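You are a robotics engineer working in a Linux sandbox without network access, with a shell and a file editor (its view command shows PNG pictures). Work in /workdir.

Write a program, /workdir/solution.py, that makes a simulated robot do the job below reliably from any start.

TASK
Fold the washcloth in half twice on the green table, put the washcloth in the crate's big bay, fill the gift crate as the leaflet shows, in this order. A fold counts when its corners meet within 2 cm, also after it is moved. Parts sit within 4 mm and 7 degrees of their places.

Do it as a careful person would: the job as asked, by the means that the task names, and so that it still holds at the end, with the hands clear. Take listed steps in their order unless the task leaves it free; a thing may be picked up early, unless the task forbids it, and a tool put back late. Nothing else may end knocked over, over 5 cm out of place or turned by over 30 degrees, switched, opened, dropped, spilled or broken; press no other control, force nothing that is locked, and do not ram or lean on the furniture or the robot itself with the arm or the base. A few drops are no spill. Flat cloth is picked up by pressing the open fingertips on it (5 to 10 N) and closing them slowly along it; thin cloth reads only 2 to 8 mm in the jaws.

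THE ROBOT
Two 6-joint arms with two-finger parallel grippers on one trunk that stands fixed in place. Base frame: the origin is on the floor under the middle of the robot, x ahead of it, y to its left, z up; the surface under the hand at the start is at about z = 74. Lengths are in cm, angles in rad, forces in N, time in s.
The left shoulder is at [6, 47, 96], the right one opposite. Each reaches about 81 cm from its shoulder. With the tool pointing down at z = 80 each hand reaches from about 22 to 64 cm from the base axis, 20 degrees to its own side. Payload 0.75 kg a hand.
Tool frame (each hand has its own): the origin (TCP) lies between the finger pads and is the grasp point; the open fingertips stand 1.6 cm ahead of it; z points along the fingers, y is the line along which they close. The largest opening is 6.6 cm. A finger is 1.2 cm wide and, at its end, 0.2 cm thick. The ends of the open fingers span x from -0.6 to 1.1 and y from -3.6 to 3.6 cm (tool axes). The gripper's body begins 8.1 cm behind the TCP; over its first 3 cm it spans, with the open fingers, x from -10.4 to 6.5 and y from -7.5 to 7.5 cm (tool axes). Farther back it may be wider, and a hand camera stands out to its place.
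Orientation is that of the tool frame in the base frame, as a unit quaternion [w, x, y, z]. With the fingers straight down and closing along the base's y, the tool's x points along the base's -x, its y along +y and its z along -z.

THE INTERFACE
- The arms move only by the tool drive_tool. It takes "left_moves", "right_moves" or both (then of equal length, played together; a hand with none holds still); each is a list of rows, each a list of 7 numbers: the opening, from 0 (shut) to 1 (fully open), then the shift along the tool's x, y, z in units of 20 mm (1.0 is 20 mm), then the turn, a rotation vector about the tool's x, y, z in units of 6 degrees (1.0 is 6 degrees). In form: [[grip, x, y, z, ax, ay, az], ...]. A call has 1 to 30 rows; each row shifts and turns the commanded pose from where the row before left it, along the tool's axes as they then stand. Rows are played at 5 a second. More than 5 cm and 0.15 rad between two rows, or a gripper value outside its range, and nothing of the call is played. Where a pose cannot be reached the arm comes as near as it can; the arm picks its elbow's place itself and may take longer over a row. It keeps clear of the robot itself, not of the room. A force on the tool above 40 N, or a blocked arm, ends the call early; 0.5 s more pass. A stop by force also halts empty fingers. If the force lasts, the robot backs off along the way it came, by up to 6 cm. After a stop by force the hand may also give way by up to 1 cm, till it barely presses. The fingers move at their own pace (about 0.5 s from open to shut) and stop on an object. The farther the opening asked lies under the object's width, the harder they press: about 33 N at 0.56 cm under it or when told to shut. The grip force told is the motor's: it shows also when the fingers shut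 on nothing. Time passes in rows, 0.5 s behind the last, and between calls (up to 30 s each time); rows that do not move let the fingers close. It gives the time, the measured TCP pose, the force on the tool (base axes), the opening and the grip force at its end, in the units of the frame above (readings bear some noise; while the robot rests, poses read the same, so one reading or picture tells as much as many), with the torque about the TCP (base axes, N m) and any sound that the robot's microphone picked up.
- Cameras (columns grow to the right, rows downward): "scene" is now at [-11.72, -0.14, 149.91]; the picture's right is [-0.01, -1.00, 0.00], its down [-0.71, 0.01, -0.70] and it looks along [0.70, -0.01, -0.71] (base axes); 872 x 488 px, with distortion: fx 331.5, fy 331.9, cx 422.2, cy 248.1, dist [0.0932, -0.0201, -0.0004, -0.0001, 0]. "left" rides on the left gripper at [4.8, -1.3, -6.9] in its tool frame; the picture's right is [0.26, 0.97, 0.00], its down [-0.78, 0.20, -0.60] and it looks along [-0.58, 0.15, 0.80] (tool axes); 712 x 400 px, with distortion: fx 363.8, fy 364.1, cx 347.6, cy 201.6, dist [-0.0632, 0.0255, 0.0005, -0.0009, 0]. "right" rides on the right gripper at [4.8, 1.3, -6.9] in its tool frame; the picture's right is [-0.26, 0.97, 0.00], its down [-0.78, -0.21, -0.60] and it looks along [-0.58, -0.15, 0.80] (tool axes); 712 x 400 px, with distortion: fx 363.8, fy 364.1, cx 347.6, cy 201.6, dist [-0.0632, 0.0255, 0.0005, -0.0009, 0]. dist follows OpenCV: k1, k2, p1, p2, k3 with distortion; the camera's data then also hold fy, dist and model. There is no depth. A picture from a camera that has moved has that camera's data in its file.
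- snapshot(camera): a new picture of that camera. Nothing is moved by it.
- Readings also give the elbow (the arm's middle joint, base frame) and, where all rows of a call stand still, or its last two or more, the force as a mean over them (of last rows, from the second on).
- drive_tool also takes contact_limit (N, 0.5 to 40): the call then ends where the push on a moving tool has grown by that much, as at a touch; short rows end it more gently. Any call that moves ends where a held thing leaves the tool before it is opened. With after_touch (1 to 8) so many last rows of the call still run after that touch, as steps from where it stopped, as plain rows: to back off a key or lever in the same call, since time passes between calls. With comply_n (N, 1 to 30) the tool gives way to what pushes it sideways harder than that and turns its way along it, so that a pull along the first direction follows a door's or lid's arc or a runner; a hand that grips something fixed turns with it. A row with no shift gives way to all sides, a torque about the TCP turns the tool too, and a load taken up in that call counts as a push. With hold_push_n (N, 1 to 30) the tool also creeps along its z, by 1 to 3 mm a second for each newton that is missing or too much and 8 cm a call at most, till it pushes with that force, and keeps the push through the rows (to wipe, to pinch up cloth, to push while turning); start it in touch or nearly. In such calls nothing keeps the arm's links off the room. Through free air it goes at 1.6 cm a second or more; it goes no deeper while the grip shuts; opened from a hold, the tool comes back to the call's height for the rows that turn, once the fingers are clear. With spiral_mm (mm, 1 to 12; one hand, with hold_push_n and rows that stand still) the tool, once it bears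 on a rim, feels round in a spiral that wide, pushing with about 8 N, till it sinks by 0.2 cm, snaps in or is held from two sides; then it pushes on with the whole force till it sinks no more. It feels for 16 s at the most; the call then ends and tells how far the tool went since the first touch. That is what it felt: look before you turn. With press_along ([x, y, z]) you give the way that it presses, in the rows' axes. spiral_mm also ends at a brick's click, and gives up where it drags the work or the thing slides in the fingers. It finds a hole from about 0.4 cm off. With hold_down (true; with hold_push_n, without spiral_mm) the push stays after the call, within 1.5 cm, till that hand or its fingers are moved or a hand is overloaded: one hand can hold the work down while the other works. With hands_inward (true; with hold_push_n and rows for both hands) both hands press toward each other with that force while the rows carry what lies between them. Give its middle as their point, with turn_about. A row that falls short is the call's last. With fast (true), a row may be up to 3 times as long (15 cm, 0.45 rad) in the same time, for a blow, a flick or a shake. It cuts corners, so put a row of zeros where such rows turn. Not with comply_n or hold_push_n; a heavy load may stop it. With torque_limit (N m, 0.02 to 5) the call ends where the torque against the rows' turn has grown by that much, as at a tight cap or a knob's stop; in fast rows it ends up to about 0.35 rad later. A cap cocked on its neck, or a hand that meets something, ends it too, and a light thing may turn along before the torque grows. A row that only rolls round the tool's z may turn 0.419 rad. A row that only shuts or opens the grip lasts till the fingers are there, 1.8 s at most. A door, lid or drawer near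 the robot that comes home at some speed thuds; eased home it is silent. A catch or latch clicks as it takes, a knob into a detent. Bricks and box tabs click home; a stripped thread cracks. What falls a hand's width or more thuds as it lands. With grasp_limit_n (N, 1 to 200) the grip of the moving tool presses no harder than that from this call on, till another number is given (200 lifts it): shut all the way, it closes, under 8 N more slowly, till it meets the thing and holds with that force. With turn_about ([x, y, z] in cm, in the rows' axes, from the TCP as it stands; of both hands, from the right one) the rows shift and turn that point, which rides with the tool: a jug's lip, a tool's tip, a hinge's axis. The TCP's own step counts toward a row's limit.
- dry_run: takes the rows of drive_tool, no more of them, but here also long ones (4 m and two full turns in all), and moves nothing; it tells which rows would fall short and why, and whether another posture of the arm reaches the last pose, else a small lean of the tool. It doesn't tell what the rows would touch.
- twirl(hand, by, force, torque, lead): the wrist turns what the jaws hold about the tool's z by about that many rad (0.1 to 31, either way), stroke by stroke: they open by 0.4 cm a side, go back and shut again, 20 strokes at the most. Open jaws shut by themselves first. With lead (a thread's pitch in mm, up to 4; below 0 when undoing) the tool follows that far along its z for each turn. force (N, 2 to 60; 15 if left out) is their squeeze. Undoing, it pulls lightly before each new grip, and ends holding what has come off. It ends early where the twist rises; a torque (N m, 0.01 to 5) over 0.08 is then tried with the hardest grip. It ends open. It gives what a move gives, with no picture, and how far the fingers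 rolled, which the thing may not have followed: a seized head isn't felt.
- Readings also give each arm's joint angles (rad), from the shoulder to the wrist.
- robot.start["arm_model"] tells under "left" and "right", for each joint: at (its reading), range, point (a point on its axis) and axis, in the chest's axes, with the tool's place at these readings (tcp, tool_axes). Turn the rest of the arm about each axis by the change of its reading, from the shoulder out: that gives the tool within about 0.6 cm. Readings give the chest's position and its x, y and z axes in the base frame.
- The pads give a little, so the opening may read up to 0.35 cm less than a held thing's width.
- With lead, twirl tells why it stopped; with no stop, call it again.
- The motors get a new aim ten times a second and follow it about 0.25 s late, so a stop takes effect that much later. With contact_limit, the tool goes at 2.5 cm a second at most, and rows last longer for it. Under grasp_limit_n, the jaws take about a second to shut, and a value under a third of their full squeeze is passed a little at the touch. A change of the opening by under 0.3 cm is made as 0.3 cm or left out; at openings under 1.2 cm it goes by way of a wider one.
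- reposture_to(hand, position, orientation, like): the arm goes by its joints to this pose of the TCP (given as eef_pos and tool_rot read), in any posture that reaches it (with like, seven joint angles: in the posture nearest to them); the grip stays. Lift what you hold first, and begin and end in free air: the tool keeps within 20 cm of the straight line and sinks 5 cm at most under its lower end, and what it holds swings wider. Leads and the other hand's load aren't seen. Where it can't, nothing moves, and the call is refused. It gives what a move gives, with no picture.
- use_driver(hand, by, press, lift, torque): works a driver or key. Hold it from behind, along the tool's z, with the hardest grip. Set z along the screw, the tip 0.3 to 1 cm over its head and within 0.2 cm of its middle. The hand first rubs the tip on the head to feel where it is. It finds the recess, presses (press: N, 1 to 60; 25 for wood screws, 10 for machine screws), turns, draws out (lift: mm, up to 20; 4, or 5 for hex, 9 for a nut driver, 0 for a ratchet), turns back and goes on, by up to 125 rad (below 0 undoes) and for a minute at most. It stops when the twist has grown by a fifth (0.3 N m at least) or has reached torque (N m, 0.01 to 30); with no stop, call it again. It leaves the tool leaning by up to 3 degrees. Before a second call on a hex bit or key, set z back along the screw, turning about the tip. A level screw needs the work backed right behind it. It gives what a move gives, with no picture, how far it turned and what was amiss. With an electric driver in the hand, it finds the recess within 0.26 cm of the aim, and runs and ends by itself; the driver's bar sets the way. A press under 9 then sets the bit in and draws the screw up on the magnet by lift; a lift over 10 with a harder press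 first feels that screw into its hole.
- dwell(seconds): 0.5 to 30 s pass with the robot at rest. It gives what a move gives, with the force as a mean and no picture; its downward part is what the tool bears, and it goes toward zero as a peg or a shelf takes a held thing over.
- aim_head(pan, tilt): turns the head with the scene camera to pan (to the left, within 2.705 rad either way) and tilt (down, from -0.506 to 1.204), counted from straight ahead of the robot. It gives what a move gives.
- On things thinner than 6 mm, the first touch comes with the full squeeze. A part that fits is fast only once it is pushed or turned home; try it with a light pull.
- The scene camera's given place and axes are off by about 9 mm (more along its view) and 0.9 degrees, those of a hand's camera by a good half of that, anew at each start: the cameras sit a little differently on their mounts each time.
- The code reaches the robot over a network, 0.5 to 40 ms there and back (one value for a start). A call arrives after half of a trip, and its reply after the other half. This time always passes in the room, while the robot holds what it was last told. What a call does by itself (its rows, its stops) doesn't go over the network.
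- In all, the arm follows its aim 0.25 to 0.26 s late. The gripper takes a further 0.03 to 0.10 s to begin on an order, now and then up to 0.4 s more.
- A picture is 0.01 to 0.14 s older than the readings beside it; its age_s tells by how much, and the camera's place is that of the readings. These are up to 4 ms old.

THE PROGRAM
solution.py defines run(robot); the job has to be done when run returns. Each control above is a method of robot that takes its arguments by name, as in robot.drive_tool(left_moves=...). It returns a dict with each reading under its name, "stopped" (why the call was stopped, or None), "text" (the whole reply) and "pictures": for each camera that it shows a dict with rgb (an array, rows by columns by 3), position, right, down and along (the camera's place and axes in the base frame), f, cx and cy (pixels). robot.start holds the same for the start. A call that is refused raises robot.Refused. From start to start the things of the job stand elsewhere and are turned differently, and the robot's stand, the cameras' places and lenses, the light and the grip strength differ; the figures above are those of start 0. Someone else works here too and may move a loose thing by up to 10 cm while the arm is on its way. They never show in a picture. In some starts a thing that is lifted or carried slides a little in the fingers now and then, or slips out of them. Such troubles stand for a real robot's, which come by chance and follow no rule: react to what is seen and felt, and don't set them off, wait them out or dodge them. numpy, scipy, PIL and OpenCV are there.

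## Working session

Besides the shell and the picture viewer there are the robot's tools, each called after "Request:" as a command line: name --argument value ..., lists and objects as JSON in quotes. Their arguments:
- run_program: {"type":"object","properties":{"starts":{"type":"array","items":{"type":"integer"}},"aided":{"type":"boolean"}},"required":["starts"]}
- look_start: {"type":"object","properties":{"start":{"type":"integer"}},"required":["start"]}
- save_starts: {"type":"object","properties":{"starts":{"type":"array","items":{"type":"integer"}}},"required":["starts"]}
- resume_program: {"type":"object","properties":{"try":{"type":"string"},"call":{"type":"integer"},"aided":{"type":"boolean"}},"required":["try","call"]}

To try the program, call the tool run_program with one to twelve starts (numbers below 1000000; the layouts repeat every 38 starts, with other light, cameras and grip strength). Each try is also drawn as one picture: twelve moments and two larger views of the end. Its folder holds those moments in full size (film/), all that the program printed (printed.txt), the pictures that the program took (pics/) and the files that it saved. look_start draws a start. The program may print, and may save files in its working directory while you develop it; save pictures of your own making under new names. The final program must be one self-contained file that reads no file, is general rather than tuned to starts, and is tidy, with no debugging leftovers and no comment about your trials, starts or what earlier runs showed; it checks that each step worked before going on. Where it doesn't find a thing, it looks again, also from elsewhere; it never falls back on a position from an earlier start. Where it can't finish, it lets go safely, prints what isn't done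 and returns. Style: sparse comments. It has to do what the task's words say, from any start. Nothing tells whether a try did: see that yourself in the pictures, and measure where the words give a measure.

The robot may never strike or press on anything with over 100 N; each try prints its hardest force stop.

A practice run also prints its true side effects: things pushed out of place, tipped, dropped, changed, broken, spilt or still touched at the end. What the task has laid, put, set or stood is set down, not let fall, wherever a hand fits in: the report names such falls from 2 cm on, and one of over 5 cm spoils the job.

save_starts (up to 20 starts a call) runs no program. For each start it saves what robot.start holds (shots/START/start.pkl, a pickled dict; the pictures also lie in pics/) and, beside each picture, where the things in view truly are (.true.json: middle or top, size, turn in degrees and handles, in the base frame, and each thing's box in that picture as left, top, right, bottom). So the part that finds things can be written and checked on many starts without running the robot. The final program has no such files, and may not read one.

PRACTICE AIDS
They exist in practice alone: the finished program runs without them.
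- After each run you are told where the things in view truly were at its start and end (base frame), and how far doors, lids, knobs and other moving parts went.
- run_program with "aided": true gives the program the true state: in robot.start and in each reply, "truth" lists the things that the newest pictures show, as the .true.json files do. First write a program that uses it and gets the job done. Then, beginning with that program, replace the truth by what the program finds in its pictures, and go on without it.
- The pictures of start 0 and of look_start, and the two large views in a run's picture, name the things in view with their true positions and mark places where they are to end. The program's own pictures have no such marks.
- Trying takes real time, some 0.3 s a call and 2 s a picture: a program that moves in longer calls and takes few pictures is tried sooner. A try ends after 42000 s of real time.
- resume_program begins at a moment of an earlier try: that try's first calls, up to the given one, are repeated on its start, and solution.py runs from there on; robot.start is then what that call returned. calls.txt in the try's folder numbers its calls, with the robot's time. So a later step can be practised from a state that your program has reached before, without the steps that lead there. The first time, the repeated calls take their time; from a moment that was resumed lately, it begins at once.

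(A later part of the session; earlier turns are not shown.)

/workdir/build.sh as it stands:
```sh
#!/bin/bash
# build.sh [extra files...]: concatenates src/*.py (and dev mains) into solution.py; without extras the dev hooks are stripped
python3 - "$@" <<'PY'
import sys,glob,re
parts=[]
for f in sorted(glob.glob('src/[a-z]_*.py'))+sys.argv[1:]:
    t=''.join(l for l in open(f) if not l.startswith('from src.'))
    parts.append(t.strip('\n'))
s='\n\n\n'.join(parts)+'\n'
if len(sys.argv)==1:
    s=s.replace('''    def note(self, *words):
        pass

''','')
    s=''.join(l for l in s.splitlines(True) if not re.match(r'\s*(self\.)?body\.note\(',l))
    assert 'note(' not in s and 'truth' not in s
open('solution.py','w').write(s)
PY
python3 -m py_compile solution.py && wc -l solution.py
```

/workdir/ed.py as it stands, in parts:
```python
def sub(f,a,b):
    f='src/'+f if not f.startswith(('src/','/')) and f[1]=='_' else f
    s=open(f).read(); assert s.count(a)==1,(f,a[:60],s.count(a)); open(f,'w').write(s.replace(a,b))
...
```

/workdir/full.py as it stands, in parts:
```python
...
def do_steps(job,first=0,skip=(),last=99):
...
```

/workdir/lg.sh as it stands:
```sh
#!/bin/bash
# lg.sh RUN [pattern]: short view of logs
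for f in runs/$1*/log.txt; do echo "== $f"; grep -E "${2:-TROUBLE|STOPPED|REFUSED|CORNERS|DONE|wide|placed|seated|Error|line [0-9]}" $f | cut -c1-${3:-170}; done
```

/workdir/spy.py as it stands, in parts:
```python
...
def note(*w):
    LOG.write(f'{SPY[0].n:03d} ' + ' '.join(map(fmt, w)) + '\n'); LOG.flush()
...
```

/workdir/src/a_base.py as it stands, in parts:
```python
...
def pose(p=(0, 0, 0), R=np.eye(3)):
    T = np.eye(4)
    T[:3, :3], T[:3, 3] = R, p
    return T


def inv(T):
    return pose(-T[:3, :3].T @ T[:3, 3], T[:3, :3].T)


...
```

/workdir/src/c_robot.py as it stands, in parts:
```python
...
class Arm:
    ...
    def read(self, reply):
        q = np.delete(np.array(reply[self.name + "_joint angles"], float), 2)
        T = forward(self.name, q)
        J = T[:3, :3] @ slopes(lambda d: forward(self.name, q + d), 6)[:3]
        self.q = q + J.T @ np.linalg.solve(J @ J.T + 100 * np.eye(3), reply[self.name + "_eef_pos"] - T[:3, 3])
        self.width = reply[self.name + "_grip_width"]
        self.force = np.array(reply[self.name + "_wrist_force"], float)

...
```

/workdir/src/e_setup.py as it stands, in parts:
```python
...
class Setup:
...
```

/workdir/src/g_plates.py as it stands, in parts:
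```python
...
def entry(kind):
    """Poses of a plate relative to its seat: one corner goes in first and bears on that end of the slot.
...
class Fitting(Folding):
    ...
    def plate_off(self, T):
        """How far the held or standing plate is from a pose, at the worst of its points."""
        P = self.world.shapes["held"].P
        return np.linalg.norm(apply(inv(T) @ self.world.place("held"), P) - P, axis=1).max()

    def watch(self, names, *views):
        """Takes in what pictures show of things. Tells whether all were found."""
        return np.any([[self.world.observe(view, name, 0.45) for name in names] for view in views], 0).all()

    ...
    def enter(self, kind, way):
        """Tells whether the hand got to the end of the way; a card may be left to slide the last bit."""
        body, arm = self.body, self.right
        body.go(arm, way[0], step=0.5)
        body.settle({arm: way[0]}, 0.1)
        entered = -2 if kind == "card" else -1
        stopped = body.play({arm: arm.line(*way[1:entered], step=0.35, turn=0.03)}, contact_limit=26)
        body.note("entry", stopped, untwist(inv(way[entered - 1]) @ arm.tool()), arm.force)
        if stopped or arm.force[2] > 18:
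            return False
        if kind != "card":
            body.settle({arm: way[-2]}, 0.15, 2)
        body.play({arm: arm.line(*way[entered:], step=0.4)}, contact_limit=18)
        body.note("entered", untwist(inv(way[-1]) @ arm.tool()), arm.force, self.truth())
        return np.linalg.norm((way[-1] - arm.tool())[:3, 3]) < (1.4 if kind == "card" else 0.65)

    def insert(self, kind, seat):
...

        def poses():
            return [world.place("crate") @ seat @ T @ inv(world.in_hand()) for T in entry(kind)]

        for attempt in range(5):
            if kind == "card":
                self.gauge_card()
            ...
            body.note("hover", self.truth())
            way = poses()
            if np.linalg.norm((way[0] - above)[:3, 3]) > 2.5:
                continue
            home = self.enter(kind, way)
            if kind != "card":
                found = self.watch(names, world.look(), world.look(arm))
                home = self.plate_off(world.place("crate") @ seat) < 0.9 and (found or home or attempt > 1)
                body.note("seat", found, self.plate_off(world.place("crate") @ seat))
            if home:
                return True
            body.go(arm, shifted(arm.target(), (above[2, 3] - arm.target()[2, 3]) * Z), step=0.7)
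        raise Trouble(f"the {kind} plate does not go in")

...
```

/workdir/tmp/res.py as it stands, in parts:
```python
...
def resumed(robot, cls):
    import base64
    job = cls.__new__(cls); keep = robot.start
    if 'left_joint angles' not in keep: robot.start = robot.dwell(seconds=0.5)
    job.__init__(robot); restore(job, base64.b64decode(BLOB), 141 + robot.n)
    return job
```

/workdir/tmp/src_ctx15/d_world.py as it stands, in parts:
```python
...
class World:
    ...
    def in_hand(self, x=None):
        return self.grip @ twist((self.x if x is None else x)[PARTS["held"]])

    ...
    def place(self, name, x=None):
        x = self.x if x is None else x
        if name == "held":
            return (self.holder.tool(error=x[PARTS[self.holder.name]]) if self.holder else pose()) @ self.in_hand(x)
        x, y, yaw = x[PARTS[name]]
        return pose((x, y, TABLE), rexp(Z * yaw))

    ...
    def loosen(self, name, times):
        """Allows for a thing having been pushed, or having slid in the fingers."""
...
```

```bash
cd /workdir && grep -h -E "entered" runs/09[1-5]*/log.txt | grep -E "true \[ *-?3\.[0-9]" | cut -c1-200
```

```text
141 entered None [-0.09 -0.04 -0.17  0.    0.   -0.  ] [-3.8 -0.7 12.8] (true [  3.3 -10.    2.7] est [  3.3  -10.05   2.79] yaw -90.00 -90.00 tilt 0 0.30 crate [ 38.2 -35. ])
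168 entered None [-0.06  0.01 -0.11  0.01  0.   -0.  ] [-1.3 -1.  14.2] (true [ -3.2 -10.1   2.7] est [ -3.25 -10.06   2.72] yaw -90.00 -89.90 tilt 1 0.40 crate [ 38.2 -35. ])
133 entered None [-0.05 -0.05 -0.24  0.   -0.    0.  ] [ 0.  -0.9 11.1] (true [  3.4 -10.    2.7] est [  3.32 -10.1    2.85] yaw -90.00 -90.20 tilt 1 0.00 crate [ 38.3 -30. ])
160 entered None [-0.04  0.07 -0.24  0.   -0.    0.  ] [-1.2 -0.8 12.4] (true [ -3.2 -10.1   2.7] est [ -3.3  -10.11   2.85] yaw -91.00 -90.20 tilt 0 0.10 crate [ 38.3 -30. ])
150 entered None [-0.08 -0.09 -0.18  0.    0.01 -0.01] [-0.4 -0.2  7.5] (true [  3.3 -10.    2.7] est [  3.34 -10.07   2.78] yaw -90.00 -89.80 tilt 0 0.50 crate [ 38.4 -31.4])
179 entered None [-0.06 -0.17 -0.23  0.    0.    0.01] [-2.  -1.7 11.1] (true [ -3.1 -10.1   2.7] est [ -3.05 -10.1    2.82] yaw -90.00 -90.40 tilt 0 0.30 crate [ 38.4 -31.4])
143 entered None [-0.05 -0.1  -0.07  0.    0.    0.  ] [-0.7 -1.5  7.1] (true [  3.5 -10.    2.7] est [  3.36 -10.07   2.66] yaw -90.00 -90.10 tilt 0 0.30 crate [ 43.3 -36.4])
174 entered None [-0.11 -0.09 -0.19  0.   -0.   -0.  ] [ 0.4 -0.3  4.6] (true [ -3.1 -10.    2.8] est [ -3.17 -10.03   2.81] yaw -90.00 -89.80 tilt 1 0.10 crate [ 43.3 -36.4])
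153 entered None [-0.08 -0.08 -0.17  0.01  0.   -0.  ] [-0.3  0.3  6.8] (true [  3.2 -10.1   2.9] est [  3.34 -10.06   2.77] yaw -90.00 -89.90 tilt 2 0.40 crate [ 38.3 -30. ])
178 entered None [-0.03  0.06 -0.12 -0.   -0.   -0.  ] [-1.2 -0.7  6.4] (true [ -3.4 -10.1   2.9] est [ -3.31 -10.09   2.73] yaw -90.00 -90.00 tilt 2 0.10 crate [ 38.3 -30. ])
206 entered None [-0.85 -0.18 -1.69  0.01 -0.01 -0.01] [-0.8 -0.1  3.8] (true [ -3.1 -10.1   4.7] est [ -3.08 -10.09   4.52] yaw -90.00 -89.60 tilt 3 0.80 crate [ 38.3 -30.1])
217 entered None [-0.13 -0.06 -0.17  0.    0.    0.  ] [ 0.1 -1.5  9.7] (true [ -3.3 -10.    2.9] est [ -3.18 -10.05   2.81] yaw -90.00 -90.20 tilt 2 0.20 crate [ 38.3 -30.1])
147 entered None [-0.08 -0.11 -0.    0.    0.   -0.01] [-2.1 -0.1  2.6] (true [  3.4 -10.    2.8] est [  3.33 -10.03   2.61] yaw -89.00 -89.30 tilt 0 0.30 crate [ 38.3 -31.3])
180 entered None [-0.13  0.11 -0.18 -0.   -0.    0.  ] [-2.5  0.2 10.1] (true [ -3.3 -10.1   2.8] est [ -3.36 -10.02   2.81] yaw -90.00 -90.20 tilt 1 0.10 crate [ 38.3 -31.3])
144 entered None [-0.02 -0.05 -0.26  0.    0.01 -0.  ] [-2.9 -0.3 11.4] (true [  3.3 -10.1   2.8] est [  3.3  -10.14   2.83] yaw -90.00 -89.90 tilt 1 0.40 crate [ 38.3 -40. ])
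172 entered None [-0.01 -0.06 -0.11 -0.    0.   -0.  ] [ 0.5 -0.4  7. ] (true [ -3.2 -10.2   2.7] est [ -3.19 -10.12   2.7 ] yaw -90.00 -90.00 tilt 0 0.10 crate [ 38.3 -40. ])
143 entered None [ 0.08 -0.12 -0.3   0.    0.   -0.01] [-2.  -0.4  8.7] (true [  3.4 -10.2   2.7] est [  3.36 -10.24   2.87] yaw -89.00 -89.70 tilt 0 0.20 crate [ 38.4 -40. ])
141 entered None [ 0.09 -0.08 -0.29  0.01 -0.   -0.  ] [-2.1 -0.6  9.5] (true [  3.4 -10.2   2.7] est [  3.35 -10.24   2.88] yaw -90.00 -90.00 tilt 0 0.60 crate [ 38.3 -40. ])
172 entered None [-0.11 -0.08 -0.13 -0.01 -0.   -0.01] [-1.   0.   5.7] (true [ -3.1 -10.1   2.7] est [ -3.19 -10.02   2.75] yaw -90.00 -89.70 tilt 1 0.20 crate [ 38.3 -40. ])
142 entered None [-0.1  -0.09 -0.18  0.01  0.    0.  ] [-1.3 -1.3  9.5] (true [  3.4 -10.1   2.7] est [  3.37 -10.04   2.78] yaw -90.00 -90.30 tilt 0 0.40 crate [ 38.3 -30. ])
172 entered None [-0.09  0.01 -0.19  0.    0.    0.  ] [-1.1 -1.1 11.1] (true [ -3.1 -10.1   2.7] est [ -3.24 -10.05   2.8 ] yaw -90.00 -90.20 tilt 1 0.20 crate [ 38.3 -30. ])
145 entered None [-0.05 -0.03 -0.16  0.   -0.    0.  ] [-1.2 -0.2  7.9] (true [  3.4 -10.    2.8] est [  3.3  -10.08   2.77] yaw -90.00 -90.20 tilt 1 0.20 crate [ 38.3 -30. ])
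174 entered None [ 0.05 -0.09 -0.14  0.01  0.    0.  ] [-0.3  0.   6.2] (true [ -3.1 -10.2   2.7] est [ -3.14 -10.18   2.72] yaw -90.00 -90.10 tilt 0 0.40 crate [ 38.3 -30. ])
136 entered None [-0.08 -0.13 -0.16  0.    0.   -0.01] [ 0.3 -0.8  4.4] (true [  3.2 -10.    2.7] est [  3.37 -10.05   2.76] yaw -90.00 -89.70 tilt 0 0.20 crate [ 38.3 -30. ])
169 entered None [ 0.08  0.05 -0.13  0.   -0.    0.  ] [0.1 0.9 7.7] (true [ -3.4 -10.2   2.7] est [ -3.29 -10.2    2.72] yaw -90.00 -90.10 tilt 0 0.20 crate [ 38.3 -30. ])
155 entered None [-0.06  0.01 -0.14  0.    0.   -0.  ] [-2.2 -0.8  9. ] (true [ 3.5 -9.9  2.7] est [  3.25 -10.08   2.74] yaw -90.00 -90.00 tilt 0 0.20 crate [ 38.3 -32.6])
186 entered None [-0.08  0.01 -0.04 -0.   -0.   -0.  ] [-2.1 -1.3 11.9] (true [ -3.1 -10.    2.7] est [ -3.26 -10.03   2.66] yaw -89.00 -89.90 tilt 1 0.10 crate [ 38.4 -32.6])
144 entered [-0.07  0.04 -0.13 -0.    0.   -0.  ] [-1.  -1.5  7.6] (true [  3.1 -10.1   2.7] est [  3.2  -10.06   2.73] yaw -90.00 -89.90 tilt 0 0.10 crate [ 38.2 -30. ])
174 entered [-0.08 -0.06 -0.14  0.    0.    0.  ] [-1.  -0.8  9.1] (true [ -3.2 -10.1   2.7] est [ -3.17 -10.05   2.75] yaw -91.00 -90.20 tilt 0 0.10 crate [ 38.2 -30. ])
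143 entered [-0.17 -0.06 -1.28  0.    0.   -0.01] [-1.8  2.4  3.9] (true [  3.4 -10.1   3.8] est [  3.3  -10.15   3.87] yaw -89.00 -89.50 tilt 3 0.40 crate [ 38.3 -40. ])
158 entered [-0.05 -0.07 -0.34  0.01 -0.    0.  ] [-2.4  0.2 17.8] (true [  3.3 -10.1   2.7] est [  3.35 -10.1    2.95] yaw -90.00 -90.20 tilt 0 0.50 crate [ 38.3 -40. ])
191 entered [-0.02 -0.07 -0.19  0.   -0.   -0.01] [ 0.2 -1.3  7.6] (true [ -3.1 -10.1   2.7] est [ -3.2  -10.12   2.79] yaw -90.00 -89.70 tilt 0 0.20 crate [ 38.3 -40. ])
142 entered [-0.33 -0.01 -1.78  0.01 -0.   -0.01] [0.  0.2 0.1] (true [  3.3 -10.1   4.4] est [  3.25 -10.16   4.41] yaw -89.00 -89.50 tilt 3 0.50 crate [ 38.4 -31.7])
157 entered [-0.36 -0.13 -2.04  0.01 -0.   -0.01] [-0.8  0.   6.1] (true [  3.5 -10.1   4.7] est [  3.38 -10.16   4.68] yaw -89.00 -89.60 tilt 4 0.80 crate [ 38.4 -31.7])
172 entered [-0.37 -0.19 -2.06  0.01  0.   -0.01] [-1.3 -0.1  8.4] (true [  3.6 -10.1   4.7] est [  3.44 -10.16   4.69] yaw -89.00 -89.60 tilt 4 0.60 crate [ 38.4 -31.7])
183 entered [-0.31 -0.1  -2.09  0.01 -0.    0.  ] [-0.5 -1.   6.7] (true [  3.5 -10.1   4.7] est [  3.4  -10.21   4.72] yaw -90.00 -90.30 tilt 4 0.60 crate [ 38.4 -31.7])
198 entered [-0.34 -0.12 -1.97  0.01  0.   -0.01] [-1.4  0.2  6. ] (true [  3.5 -10.1   4.6] est [  3.36 -10.16   4.6 ] yaw -89.00 -89.40 tilt 4 0.50 crate [ 38.4 -31.7])
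141 entered [-0.07 -0.04 -0.19  0.    0.   -0.01] [-2.  -1.6 12.2] (true [  3.4 -10.    2.7] est [  3.27 -10.08   2.78] yaw -89.00 -89.50 tilt 0 0.30 crate [ 38.3 -31.3])
190 entered [-0.28  0.04 -1.32 -0.   -0.01 -0.  ] [1.4 0.9 2.2] (true [ -3.1 -10.1   4. ] est [ -3.29 -10.1    3.98] yaw -90.00 -89.90 tilt 3 0.40 crate [ 38.3 -31.3])
205 entered [-0.06 -0.   -0.14 -0.    0.   -0.01] [-0.1 -1.6  9.4] (true [ -3.2 -10.1   2.7] est [ -3.28 -10.06   2.74] yaw -90.00 -89.50 tilt 1 0.00 crate [ 38.3 -31.3])
144 entered [-0.13 -0.03 -0.07  0.    0.    0.  ] [0.7 0.  1.8] (true [  3.3 -10.    2.7] est [ 3.29 -9.99  2.69] yaw -90.00 -90.10 tilt 0 0.30 crate [ 38.3 -40. ])
175 entered [-0.01 -0.16 -0.08  0.    0.   -0.01] [ 0.9 -1.6  4.6] (true [ -3.2 -10.2   2.7] est [ -3.1  -10.12   2.67] yaw -90.00 -89.70 tilt 0 0.20 crate [ 38.3 -40. ])
144 entered [ 0.04 -0.09 -0.15  0.    0.   -0.  ] [-0.4 -0.6  8.4] (true [  3.4 -10.1   2.7] est [  3.33 -10.17   2.74] yaw -90.00 -89.80 tilt 0 0.10 crate [ 38.3 -31.3])
136 entered [-0.06 -0.05 -0.19 -0.    0.   -0.  ] [-1.2 -1.1  7.3] (true [  3.2 -10.    2.8] est [  3.28 -10.08   2.79] yaw -90.00 -89.70 tilt 1 0.20 crate [ 38.3 -30. ])
165 entered [-0.14 -0.11 -0.04  0.   -0.    0.  ] [ 0.2 -0.6  2.2] (true [ -3.1 -10.    2.7] est [-3.12 -9.97  2.68] yaw -90.00 -90.20 tilt 0 0.20 crate [ 38.3 -30. ])
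150 entered [-0.07 -0.09 -0.19  0.   -0.   -0.  ] [-2.5 -2.  10.5] (true [  3.3 -10.    2.7] est [  3.35 -10.07   2.81] yaw -90.00 -89.90 tilt 1 0.30 crate [ 38.4 -31.4])
181 entered [-0.02  0.03 -0.1  -0.   -0.01  0.  ] [0. 0. 4.] (true [ -3.3 -10.2   2.7] est [ -3.29 -10.09   2.72] yaw -90.00 -90.00 tilt 0 0.40 crate [ 38.4 -31.4])
146 entered [ 0.02 -0.03 -0.2  -0.    0.   -0.  ] [-0.2 -0.6  4.7] (true [  3.3 -10.2   2.7] est [  3.28 -10.18   2.78] yaw -90.00 -90.00 tilt 1 0.20 crate [ 38.3 -30. ])
178 entered [-0.02 -0.14 -0.05 -0.    0.    0.  ] [-2.2 -1.2 10.8] (true [ -3.1 -10.2   2.7] est [ -3.11 -10.1    2.65] yaw -89.00 -90.00 tilt 0 0.10 crate [ 38.3 -30. ])
146 entered [-0.01  0.12 -0.14 -0.01 -0.   -0.01] [-2.6  0.4  7.2] (true [  3.1 -10.1   2.8] est [  3.1  -10.11   2.75] yaw -90.00 -89.60 tilt 1 0.40 crate [ 38.3 -40. ])
177 entered [-0.11 -0.04 -0.08  0.    0.   -0.01] [ 0.9 -0.3  2.5] (true [ -3.3 -10.    2.7] est [ -3.24 -10.01   2.7 ] yaw -90.00 -89.50 tilt 0 0.20 crate [ 38.3 -40. ])
```

```bash
cd /workdir && python3 pics.py 095_start103 2 1.2 152_scene:480,150,720,330 153_right 163_right 168_right; cat pics.py; cat shots/27/*.true.json 2>/dev/null | head -0; ls shots/27 shots/27/pics
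```

```text
4
import sys,glob,cv2
from dev import grid
# pics.py run cols scale names...
run=sorted(glob.glob('runs/'+sys.argv[1]+'*'))[0]; n=int(sys.argv[2]); k=float(sys.argv[3])
fs=[]
for a in sys.argv[4:] or ['']:
    crop=None
    if ':' in a: a,c=a.split(':'); crop=list(map(int,c.split(',')))
    for f in sorted(glob.glob(f'{run}/{a}.png' if '/' in a else f'{run}/pics/*{a}*.png')): fs.append((f,crop))
ims=[]
for f,c in fs:
    im=cv2.imread(f)
    if c: im=im[c[1]:c[3],c[0]:c[2]]
    im=cv2.resize(im,None,fx=k,fy=k,interpolation=cv2.INTER_AREA if k<1 else cv2.INTER_CUBIC)
    cv2.putText(im,f.split('/')[-1][:-4],(3,14),0,.45,(0,0,255),1); ims.append(im)
grid(ims,n); print(len(ims))
shots/27:
pics
start.pkl

shots/27/pics:
000_left.json
000_left.png
000_left.true.json
000_right.json
000_right.png
000_right.true.json
000_scene.json
000_scene.png
000_scene.true.json
```

View /workdir/tmp/m.png

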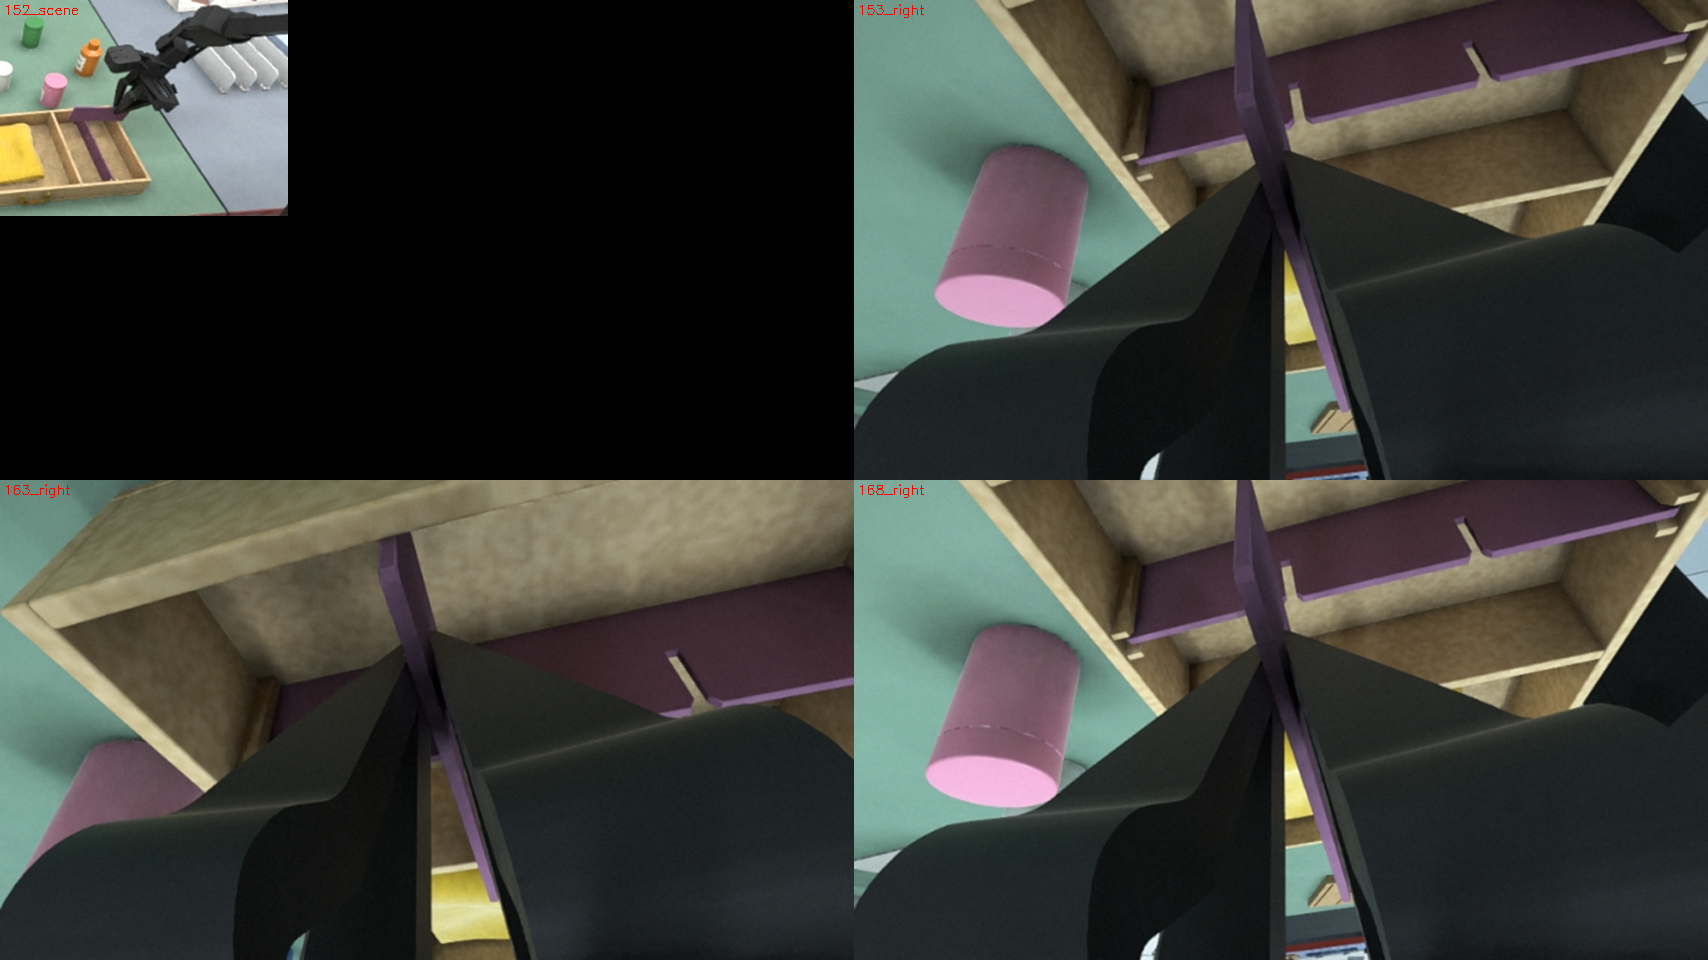

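```bash
cd /workdir && cp -r src tmp/src_ctx16 && cat > tmp/e.py <<'EOF'
from ed import *
f='g_plates.py'
sub(f,'''        def poses():
            return [world.place("crate") @ seat @ T @ inv(world.in_hand()) for T in entry(kind)]

        for attempt in range(5):
''','''        def poses():
            return [world.place("crate") @ seat @ pose(aside * Y) @ T @ inv(world.in_hand()) for T in entry(kind)]

        for attempt, aside in enumerate((0, 0, -0.2, 0.2, 0, -0.3, 0.3)):
''')
sub(f,'''            if kind != "card":
                found = self.watch(''','''            if not home:
                world.loosen("held", 0.7)
            if kind != "card":
                found = self.watch(''')
sub(f,'''body.note("seat", found, self.plate_off(world.place("crate") @ seat))''','''body.note("seat", found, self.plate_off(world.place("crate") @ seat), self.truth())''')
EOF
python3 -c "exec(open('tmp/e.py').read())"
cat > m43.py <<'EOF'
@guarded
def run(robot):
    job=resumed(robot,Job); Setup.fresh=False
    do_steps(job,first=3,last=4)
EOF
./res.sh 095_start103 s2 && ./build.sh spy.py tmp/res.py kit.py full.py m43.py
```

```text
resume runs/095_start103 call 118
2424 solution.py
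```

Request:
resume_program --try "095_start103" --call 118 --aided true

```text
start 103: the program ran to its end; ended at 289 s after 84 calls; force stops 0; side effects: none; picture: runs/096_start103/film.png
truly, at the start (base frame, cm): washcloth middle [46.8, 6.9, 74.4], its own corners [[32.2, 21.8, 74.3], [31.7, -7.5, 74.3], [60.9, -7.7, 74.4], [61.8, 21.2, 74.3]], 99% lying open; green table top [65.5, -3.0, 74.0], turned -90.0 degrees; crate's big bay top [38.3, -23.3, 74.6], turned -90.0 degrees; long divider middle [49.5, 31.2, 76.5], turned -108.0 degrees; short divider middle [46.2, 35.6, 76.5], turned -108.0 degrees; short divider middle [41.9, 37.0, 76.5], turned -108.0 degrees; gift card middle [40.9, 26.4, 77.2], turned -108.0 degrees; bath oil bottle middle [65.8, -50.3, 78.9], turned 149.0 degrees; bath foam bottle middle [66.1, -8.0, 78.9], turned 112.0 degrees; bath salt jar middle [56.0, -38.0, 77.7], turned 125.0 degrees; body scrub jar middle [79.1, -39.1, 77.7], turned 106.0 degrees; body butter jar middle [62.9, -26.6, 77.2], turned 171.0 degrees; clay mask jar middle [61.7, -18.3, 77.2], turned -77.0 degrees; gift crate middle [38.0, -30.0, 76.6], turned -90.0 degrees; divider rack middle [45.2, 32.6, 74.7], turned -108.0 degrees
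truly, at the end (base frame, cm): washcloth middle [40.1, -22.6, 76.0], its own corners [[46.8, -15.5, 75.2], [46.9, -16.5, 77.0], [47.0, -15.4, 76.7], [47.0, -15.4, 76.1]], 24% lying open; green table top [65.5, -3.0, 74.0], turned -90.0 degrees; crate's big bay top [38.4, -25.0, 74.6], turned -90.0 degrees; long divider middle [38.5, -41.8, 76.7], turned -180.0 degrees; short divider middle [41.7, -41.8, 76.7], turned -90.0 degrees; short divider middle [35.3, -41.9, 76.7], turned -90.0 degrees; gift card middle [40.7, 26.4, 77.2], turned -107.0 degrees; bath oil bottle middle [65.8, -50.3, 78.9], turned 149.0 degrees; bath foam bottle middle [66.1, -8.0, 78.9], turned 112.0 degrees; bath salt jar middle [56.0, -38.0, 77.7], turned 125.0 degrees; body scrub jar middle [79.1, -39.1, 77.7], turned 106.0 degrees; body butter jar middle [62.9, -26.6, 77.2], turned 171.0 degrees; clay mask jar middle [61.7, -18.3, 77.2], turned -77.0 degrees; gift crate middle [38.1, -31.7, 76.6], turned -90.0 degrees; divider rack middle [44.9, 32.7, 74.7], turned -107.0 degrees; lane divider middle [61.0, -80.5, 76.9], turned -90.0 degrees
```

```bash
cd /workdir && ./lg.sh 096 "hover|entry|entered|seat|stands|clamp|observe held|wide" 230
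```

```text
== runs/096_start103/log.txt
127 observe held None 0.93 0.44 [ 0.08  0.06  0.01  0.01 -0.   -0.  ]
127 observe held right 0.87 0.25 [ 0.08  0.06 -0.01  0.   -0.    0.  ]
130 clamp right [ 0.05 -0.01  0.15 -0.   -0.   -0.  ] 0.18 (true [-4.  35.1  7.8] est [-3.76 35.03  7.83] yaw -90.00 -90.50 tilt 1 0.40 crate [ 38.4 -31.7])
134 observe held None 0.84 0.97 [ 0.12 -0.03  0.02 -0.   -0.01  0.01]
134 wide 1 0.72 0.84 (0.81 0.80)
134 observe held right 0.72 0.84 [-0.1  -0.02  0.04  0.    0.   -0.  ]
134 hover (true [  3.3 -10.3  10.2] est [  3.21 -10.36  10.38] yaw -90.00 -89.60 tilt 9 8.00 crate [ 38.4 -31.7])
136 entry None [ 0.09  0.21  0.15 -0.01 -0.    0.  ] [-0.2  0.3  1.6]
139 entered [-0.4  -0.19 -2.1   0.01 -0.   -0.01] [-1.3  0.1  4.4] (true [  3.5 -10.1   4.7] est [  3.44 -10.16   4.75] yaw -89.00 -89.60 tilt 3 0.60 crate [ 38.4 -31.7])
141 observe held None 0.96 0.34 [ 0.14 -0.01 -0.11  0.    0.01 -0.  ]
141 observe held right 0.77 0.42 [-0.07  0.02 -0.01 -0.    0.    0.  ]
141 seat True 2.11 (true [  3.5 -10.1   4.7] est [  3.43 -10.23   4.67] yaw -89.00 -89.60 tilt 3 1.30 crate [ 38.4 -31.7])
146 observe held None 0.85 0.41 [ 0.08  0.02  0.05  0.   -0.    0.  ]
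146 wide 1 0.71 3.71 (0.74 0.58)
146 observe held right 0.71 3.71 [-0.16 -0.02 -0.01 -0.    0.01  0.  ]
146 hover (true [  3.4 -10.3  10.7] est [  3.28 -10.32  10.66] yaw -90.00 -89.60 tilt 11 9.10 crate [ 38.4 -31.7])
150 entry None [-0.01  0.03 -0.05  0.   -0.    0.  ] [1.6 0.  1.6]
151 entered [-0.28 -0.04 -1.72  0.01 -0.   -0.01] [-2.2 -0.9  4.8] (true [  3.3 -10.1   4.5] est [  3.28 -10.16   4.36] yaw -89.00 -89.40 tilt 3 0.60 crate [ 38.4 -31.7])
153 observe held None 0.88 0.31 [ 0.07 -0.01  0.04  0.    0.03  0.  ]
153 observe held right 0.80 0.80 [-0.07  0.03 -0.03  0.    0.    0.  ]
153 seat True 1.94 (true [  3.3 -10.1   4.5] est [  3.25 -10.2    4.42] yaw -89.00 -89.20 tilt 3 2.10 crate [ 38.4 -31.7])
158 observe held None 0.84 0.91 [ 0.11  0.07  0.09  0.   -0.    0.  ]
158 observe held right 0.75 3.32 [-0.16 -0.02 -0.01 -0.    0.01  0.  ]
158 hover (true [  3.3 -10.2  10.6] est [  3.16 -10.27  10.59] yaw -90.00 -89.90 tilt 10 9.10 crate [ 38.4 -31.7])
164 entry None [ 0.04 -0.05 -0.15  0.01 -0.    0.  ] [ 0.4 -0.2  1.1]
167 entered [-0.01 -0.17 -0.19  0.01 -0.   -0.  ] [-1.   0.   6.8] (true [  3.4 -10.1   2.9] est [  3.23 -10.12   2.79] yaw -90.00 -90.00 tilt 2 0.40 crate [ 38.4 -31.7])
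169 observe held None 0.94 0.20 [ 0.02  0.08  0.03  0.   -0.   -0.  ]
169 wide 1 0.69 0.30 (0.76 0.32)
169 observe held right 0.69 0.30 [-0.01  0.   -0.02  0.    0.   -0.  ]
169 seat True 0.16 (true [  3.4 -10.1   2.9] est [  3.31 -10.13   2.83] yaw -90.00 -90.10 tilt 2 0.60 crate [ 38.4 -31.7])
171 observe held right 0.51 0.42 [-0.01  0.08  0.01  0.    0.   -0.  ]
171 stands True 0.03 (true [  3.4 -10.    2.7] est [  3.28 -10.11   2.7 ] yaw -90.00 -90.10 tilt 0 0.10 crate [ 38.4 -31.7])
182 observe held None 0.95 0.15 [ 0.06  0.01  0.04  0.    0.   -0.  ]
182 observe held right 0.89 0.35 [ 0.05 -0.01  0.01  0.   -0.    0.  ]
187 clamp right [ 0.08 -0.04 -0.02 -0.    0.   -0.  ] 0.18 (true [-4.1 35.   8.2] est [-3.96 35.04  8.29] yaw -90.00 -90.20 tilt 1 0.30 crate [ 38.4 -31.7])
191 observe held None 0.87 0.15 [-0.06  0.02 -0.07  0.   -0.    0.  ]
191 wide 0.30 0.63 0.47 (0.72 3.49)
191 wide 1 0.63 0.47 (0.72 3.27)
191 observe held right 0.93 0.49 [ 0.06  0.02 -0.07  0.    0.   -0.  ]
191 hover (true [ -3.1 -10.5  10.7] est [ -3.17 -10.39  10.68] yaw -90.00 -89.70 tilt 9 8.80 crate [ 38.4 -31.7])
197 entry None [-0.   -0.01 -0.09  0.    0.   -0.  ] [ 0.6 -0.3  2.2]
198 entered [-0.01 -0.09 -0.1   0.01  0.   -0.  ] [-0.6 -0.7  5.1] (true [ -3.1 -10.2   2.7] est [ -3.16 -10.11   2.7 ] yaw -90.00 -89.90 tilt 0 0.40 crate [ 38.4 -31.7])
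200 observe held None 0.84 0.24 [ 0.05 -0.05  0.01 -0.   -0.    0.  ]
200 wide 1 0.00 0.00 (0.00 0.00)
200 wide 3 0.00 0.00 (0.00 0.00)
200 observe held right 0.00 0.00 [0. 0. 0. 0. 0. 0.]
200 seat True 0.13 (true [ -3.1 -10.2   2.7] est [ -3.13 -10.11   2.71] yaw -90.00 -90.00 tilt 0 0.40 crate [ 38.4 -31.7])
202 observe held right 0.58 0.28 [ 0.04  0.13  0.    0.   -0.   -0.  ]
202 stands True 0.03 (true [ -3.1 -10.2   2.7] est [ -3.19 -10.12   2.7 ] yaw -90.00 -90.00 tilt 0 0.10 crate [ 38.4 -31.7])
```

```bash
cd /workdir && cat > t67.py <<'EOF'
import glob,re,numpy as np
def P(l):
    m=re.search(r'true \[([^\]]*)\] est \[([^\]]*)\]',l)
    return (np.array(m[1].split(),float),np.array(m[2].split(),float)) if m else None
L=[];A=[];B=[]
for f in sorted(glob.glob('runs/0[6-9]*/log.txt')):
    ls=open(f).read().splitlines(); lx=None; row=[]
    for l in ls:
        w=l.split()
        if len(w)<2: continue
        p=P(l)
        if p is None: continue
        t,e=p
        if w[1]=='stands' and abs(t[0])<1 and abs(t[1]+10.1)<.5: lx=t[0]; L.append((t[0],e[0]))
        if w[1]=='entered' and abs(abs(t[0])-3.25)<1 and abs(t[1]+10.1)<.5 and lx is not None:
            (A if t[0]>0 else B).append((t[0]-np.sign(t[0])*3.25,e[0]-np.sign(t[0])*3.25,lx,t[2]))
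            if t[2]>3.2: print(f[5:18],t,e,lx)
for n,V in (('long',L),('A',A),('B',B)):
    V=np.array(V); print(n,len(V),V.mean(0).round(2),V.std(0).round(2))
EOF
python3 t67.py
```

```text
071_start51/l [  3.2 -10.1   4.5] [  3.32 -10.27   4.34] -0.1
071_start51/l [ -3.3 -10.1   4.7] [ -3.29 -10.17   4.45] -0.1
077_start119/ [  3.3 -10.1   3.4] [  3.37 -10.25   3.35] 0.0
078_start119/ [  3.4 -10.1   4.7] [  3.47 -10.24   4.57] -0.1
078_start119/ [  3.4 -10.1   3.6] [  3.31 -10.12   3.58] -0.1
079_start119/ [  3.4 -10.2   4.7] [  3.42 -10.22   4.7 ] -0.1
091_start75/l [  3.  -10.1   3.9] [  3.05 -10.07   3.63] -0.1
095_start102/ [  3.4 -10.1   3.8] [  3.3  -10.15   3.87] 0.1
095_start103/ [  3.3 -10.1   4.4] [  3.25 -10.16   4.41] -0.1
095_start103/ [  3.5 -10.1   4.7] [  3.38 -10.16   4.68] -0.1
095_start103/ [  3.6 -10.1   4.7] [  3.44 -10.16   4.69] -0.1
095_start103/ [  3.5 -10.1   4.7] [  3.4  -10.21   4.72] -0.1
095_start103/ [  3.5 -10.1   4.6] [  3.36 -10.16   4.6 ] -0.1
095_start114/ [ -2.8 -10.2   4.7] [ -2.96 -10.19   4.59] 0.2
095_start114/ [ -3.1 -10.1   4. ] [ -3.29 -10.1    3.98] 0.2
long 34 [0.03 0.  ] [0.13 0.79]
A 42 [0.08 0.07 0.   3.19] [0.13 0.09 0.12 0.75]
B 30 [0.1  0.05 0.05 2.91] [0.12 0.09 0.13 0.53]
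```

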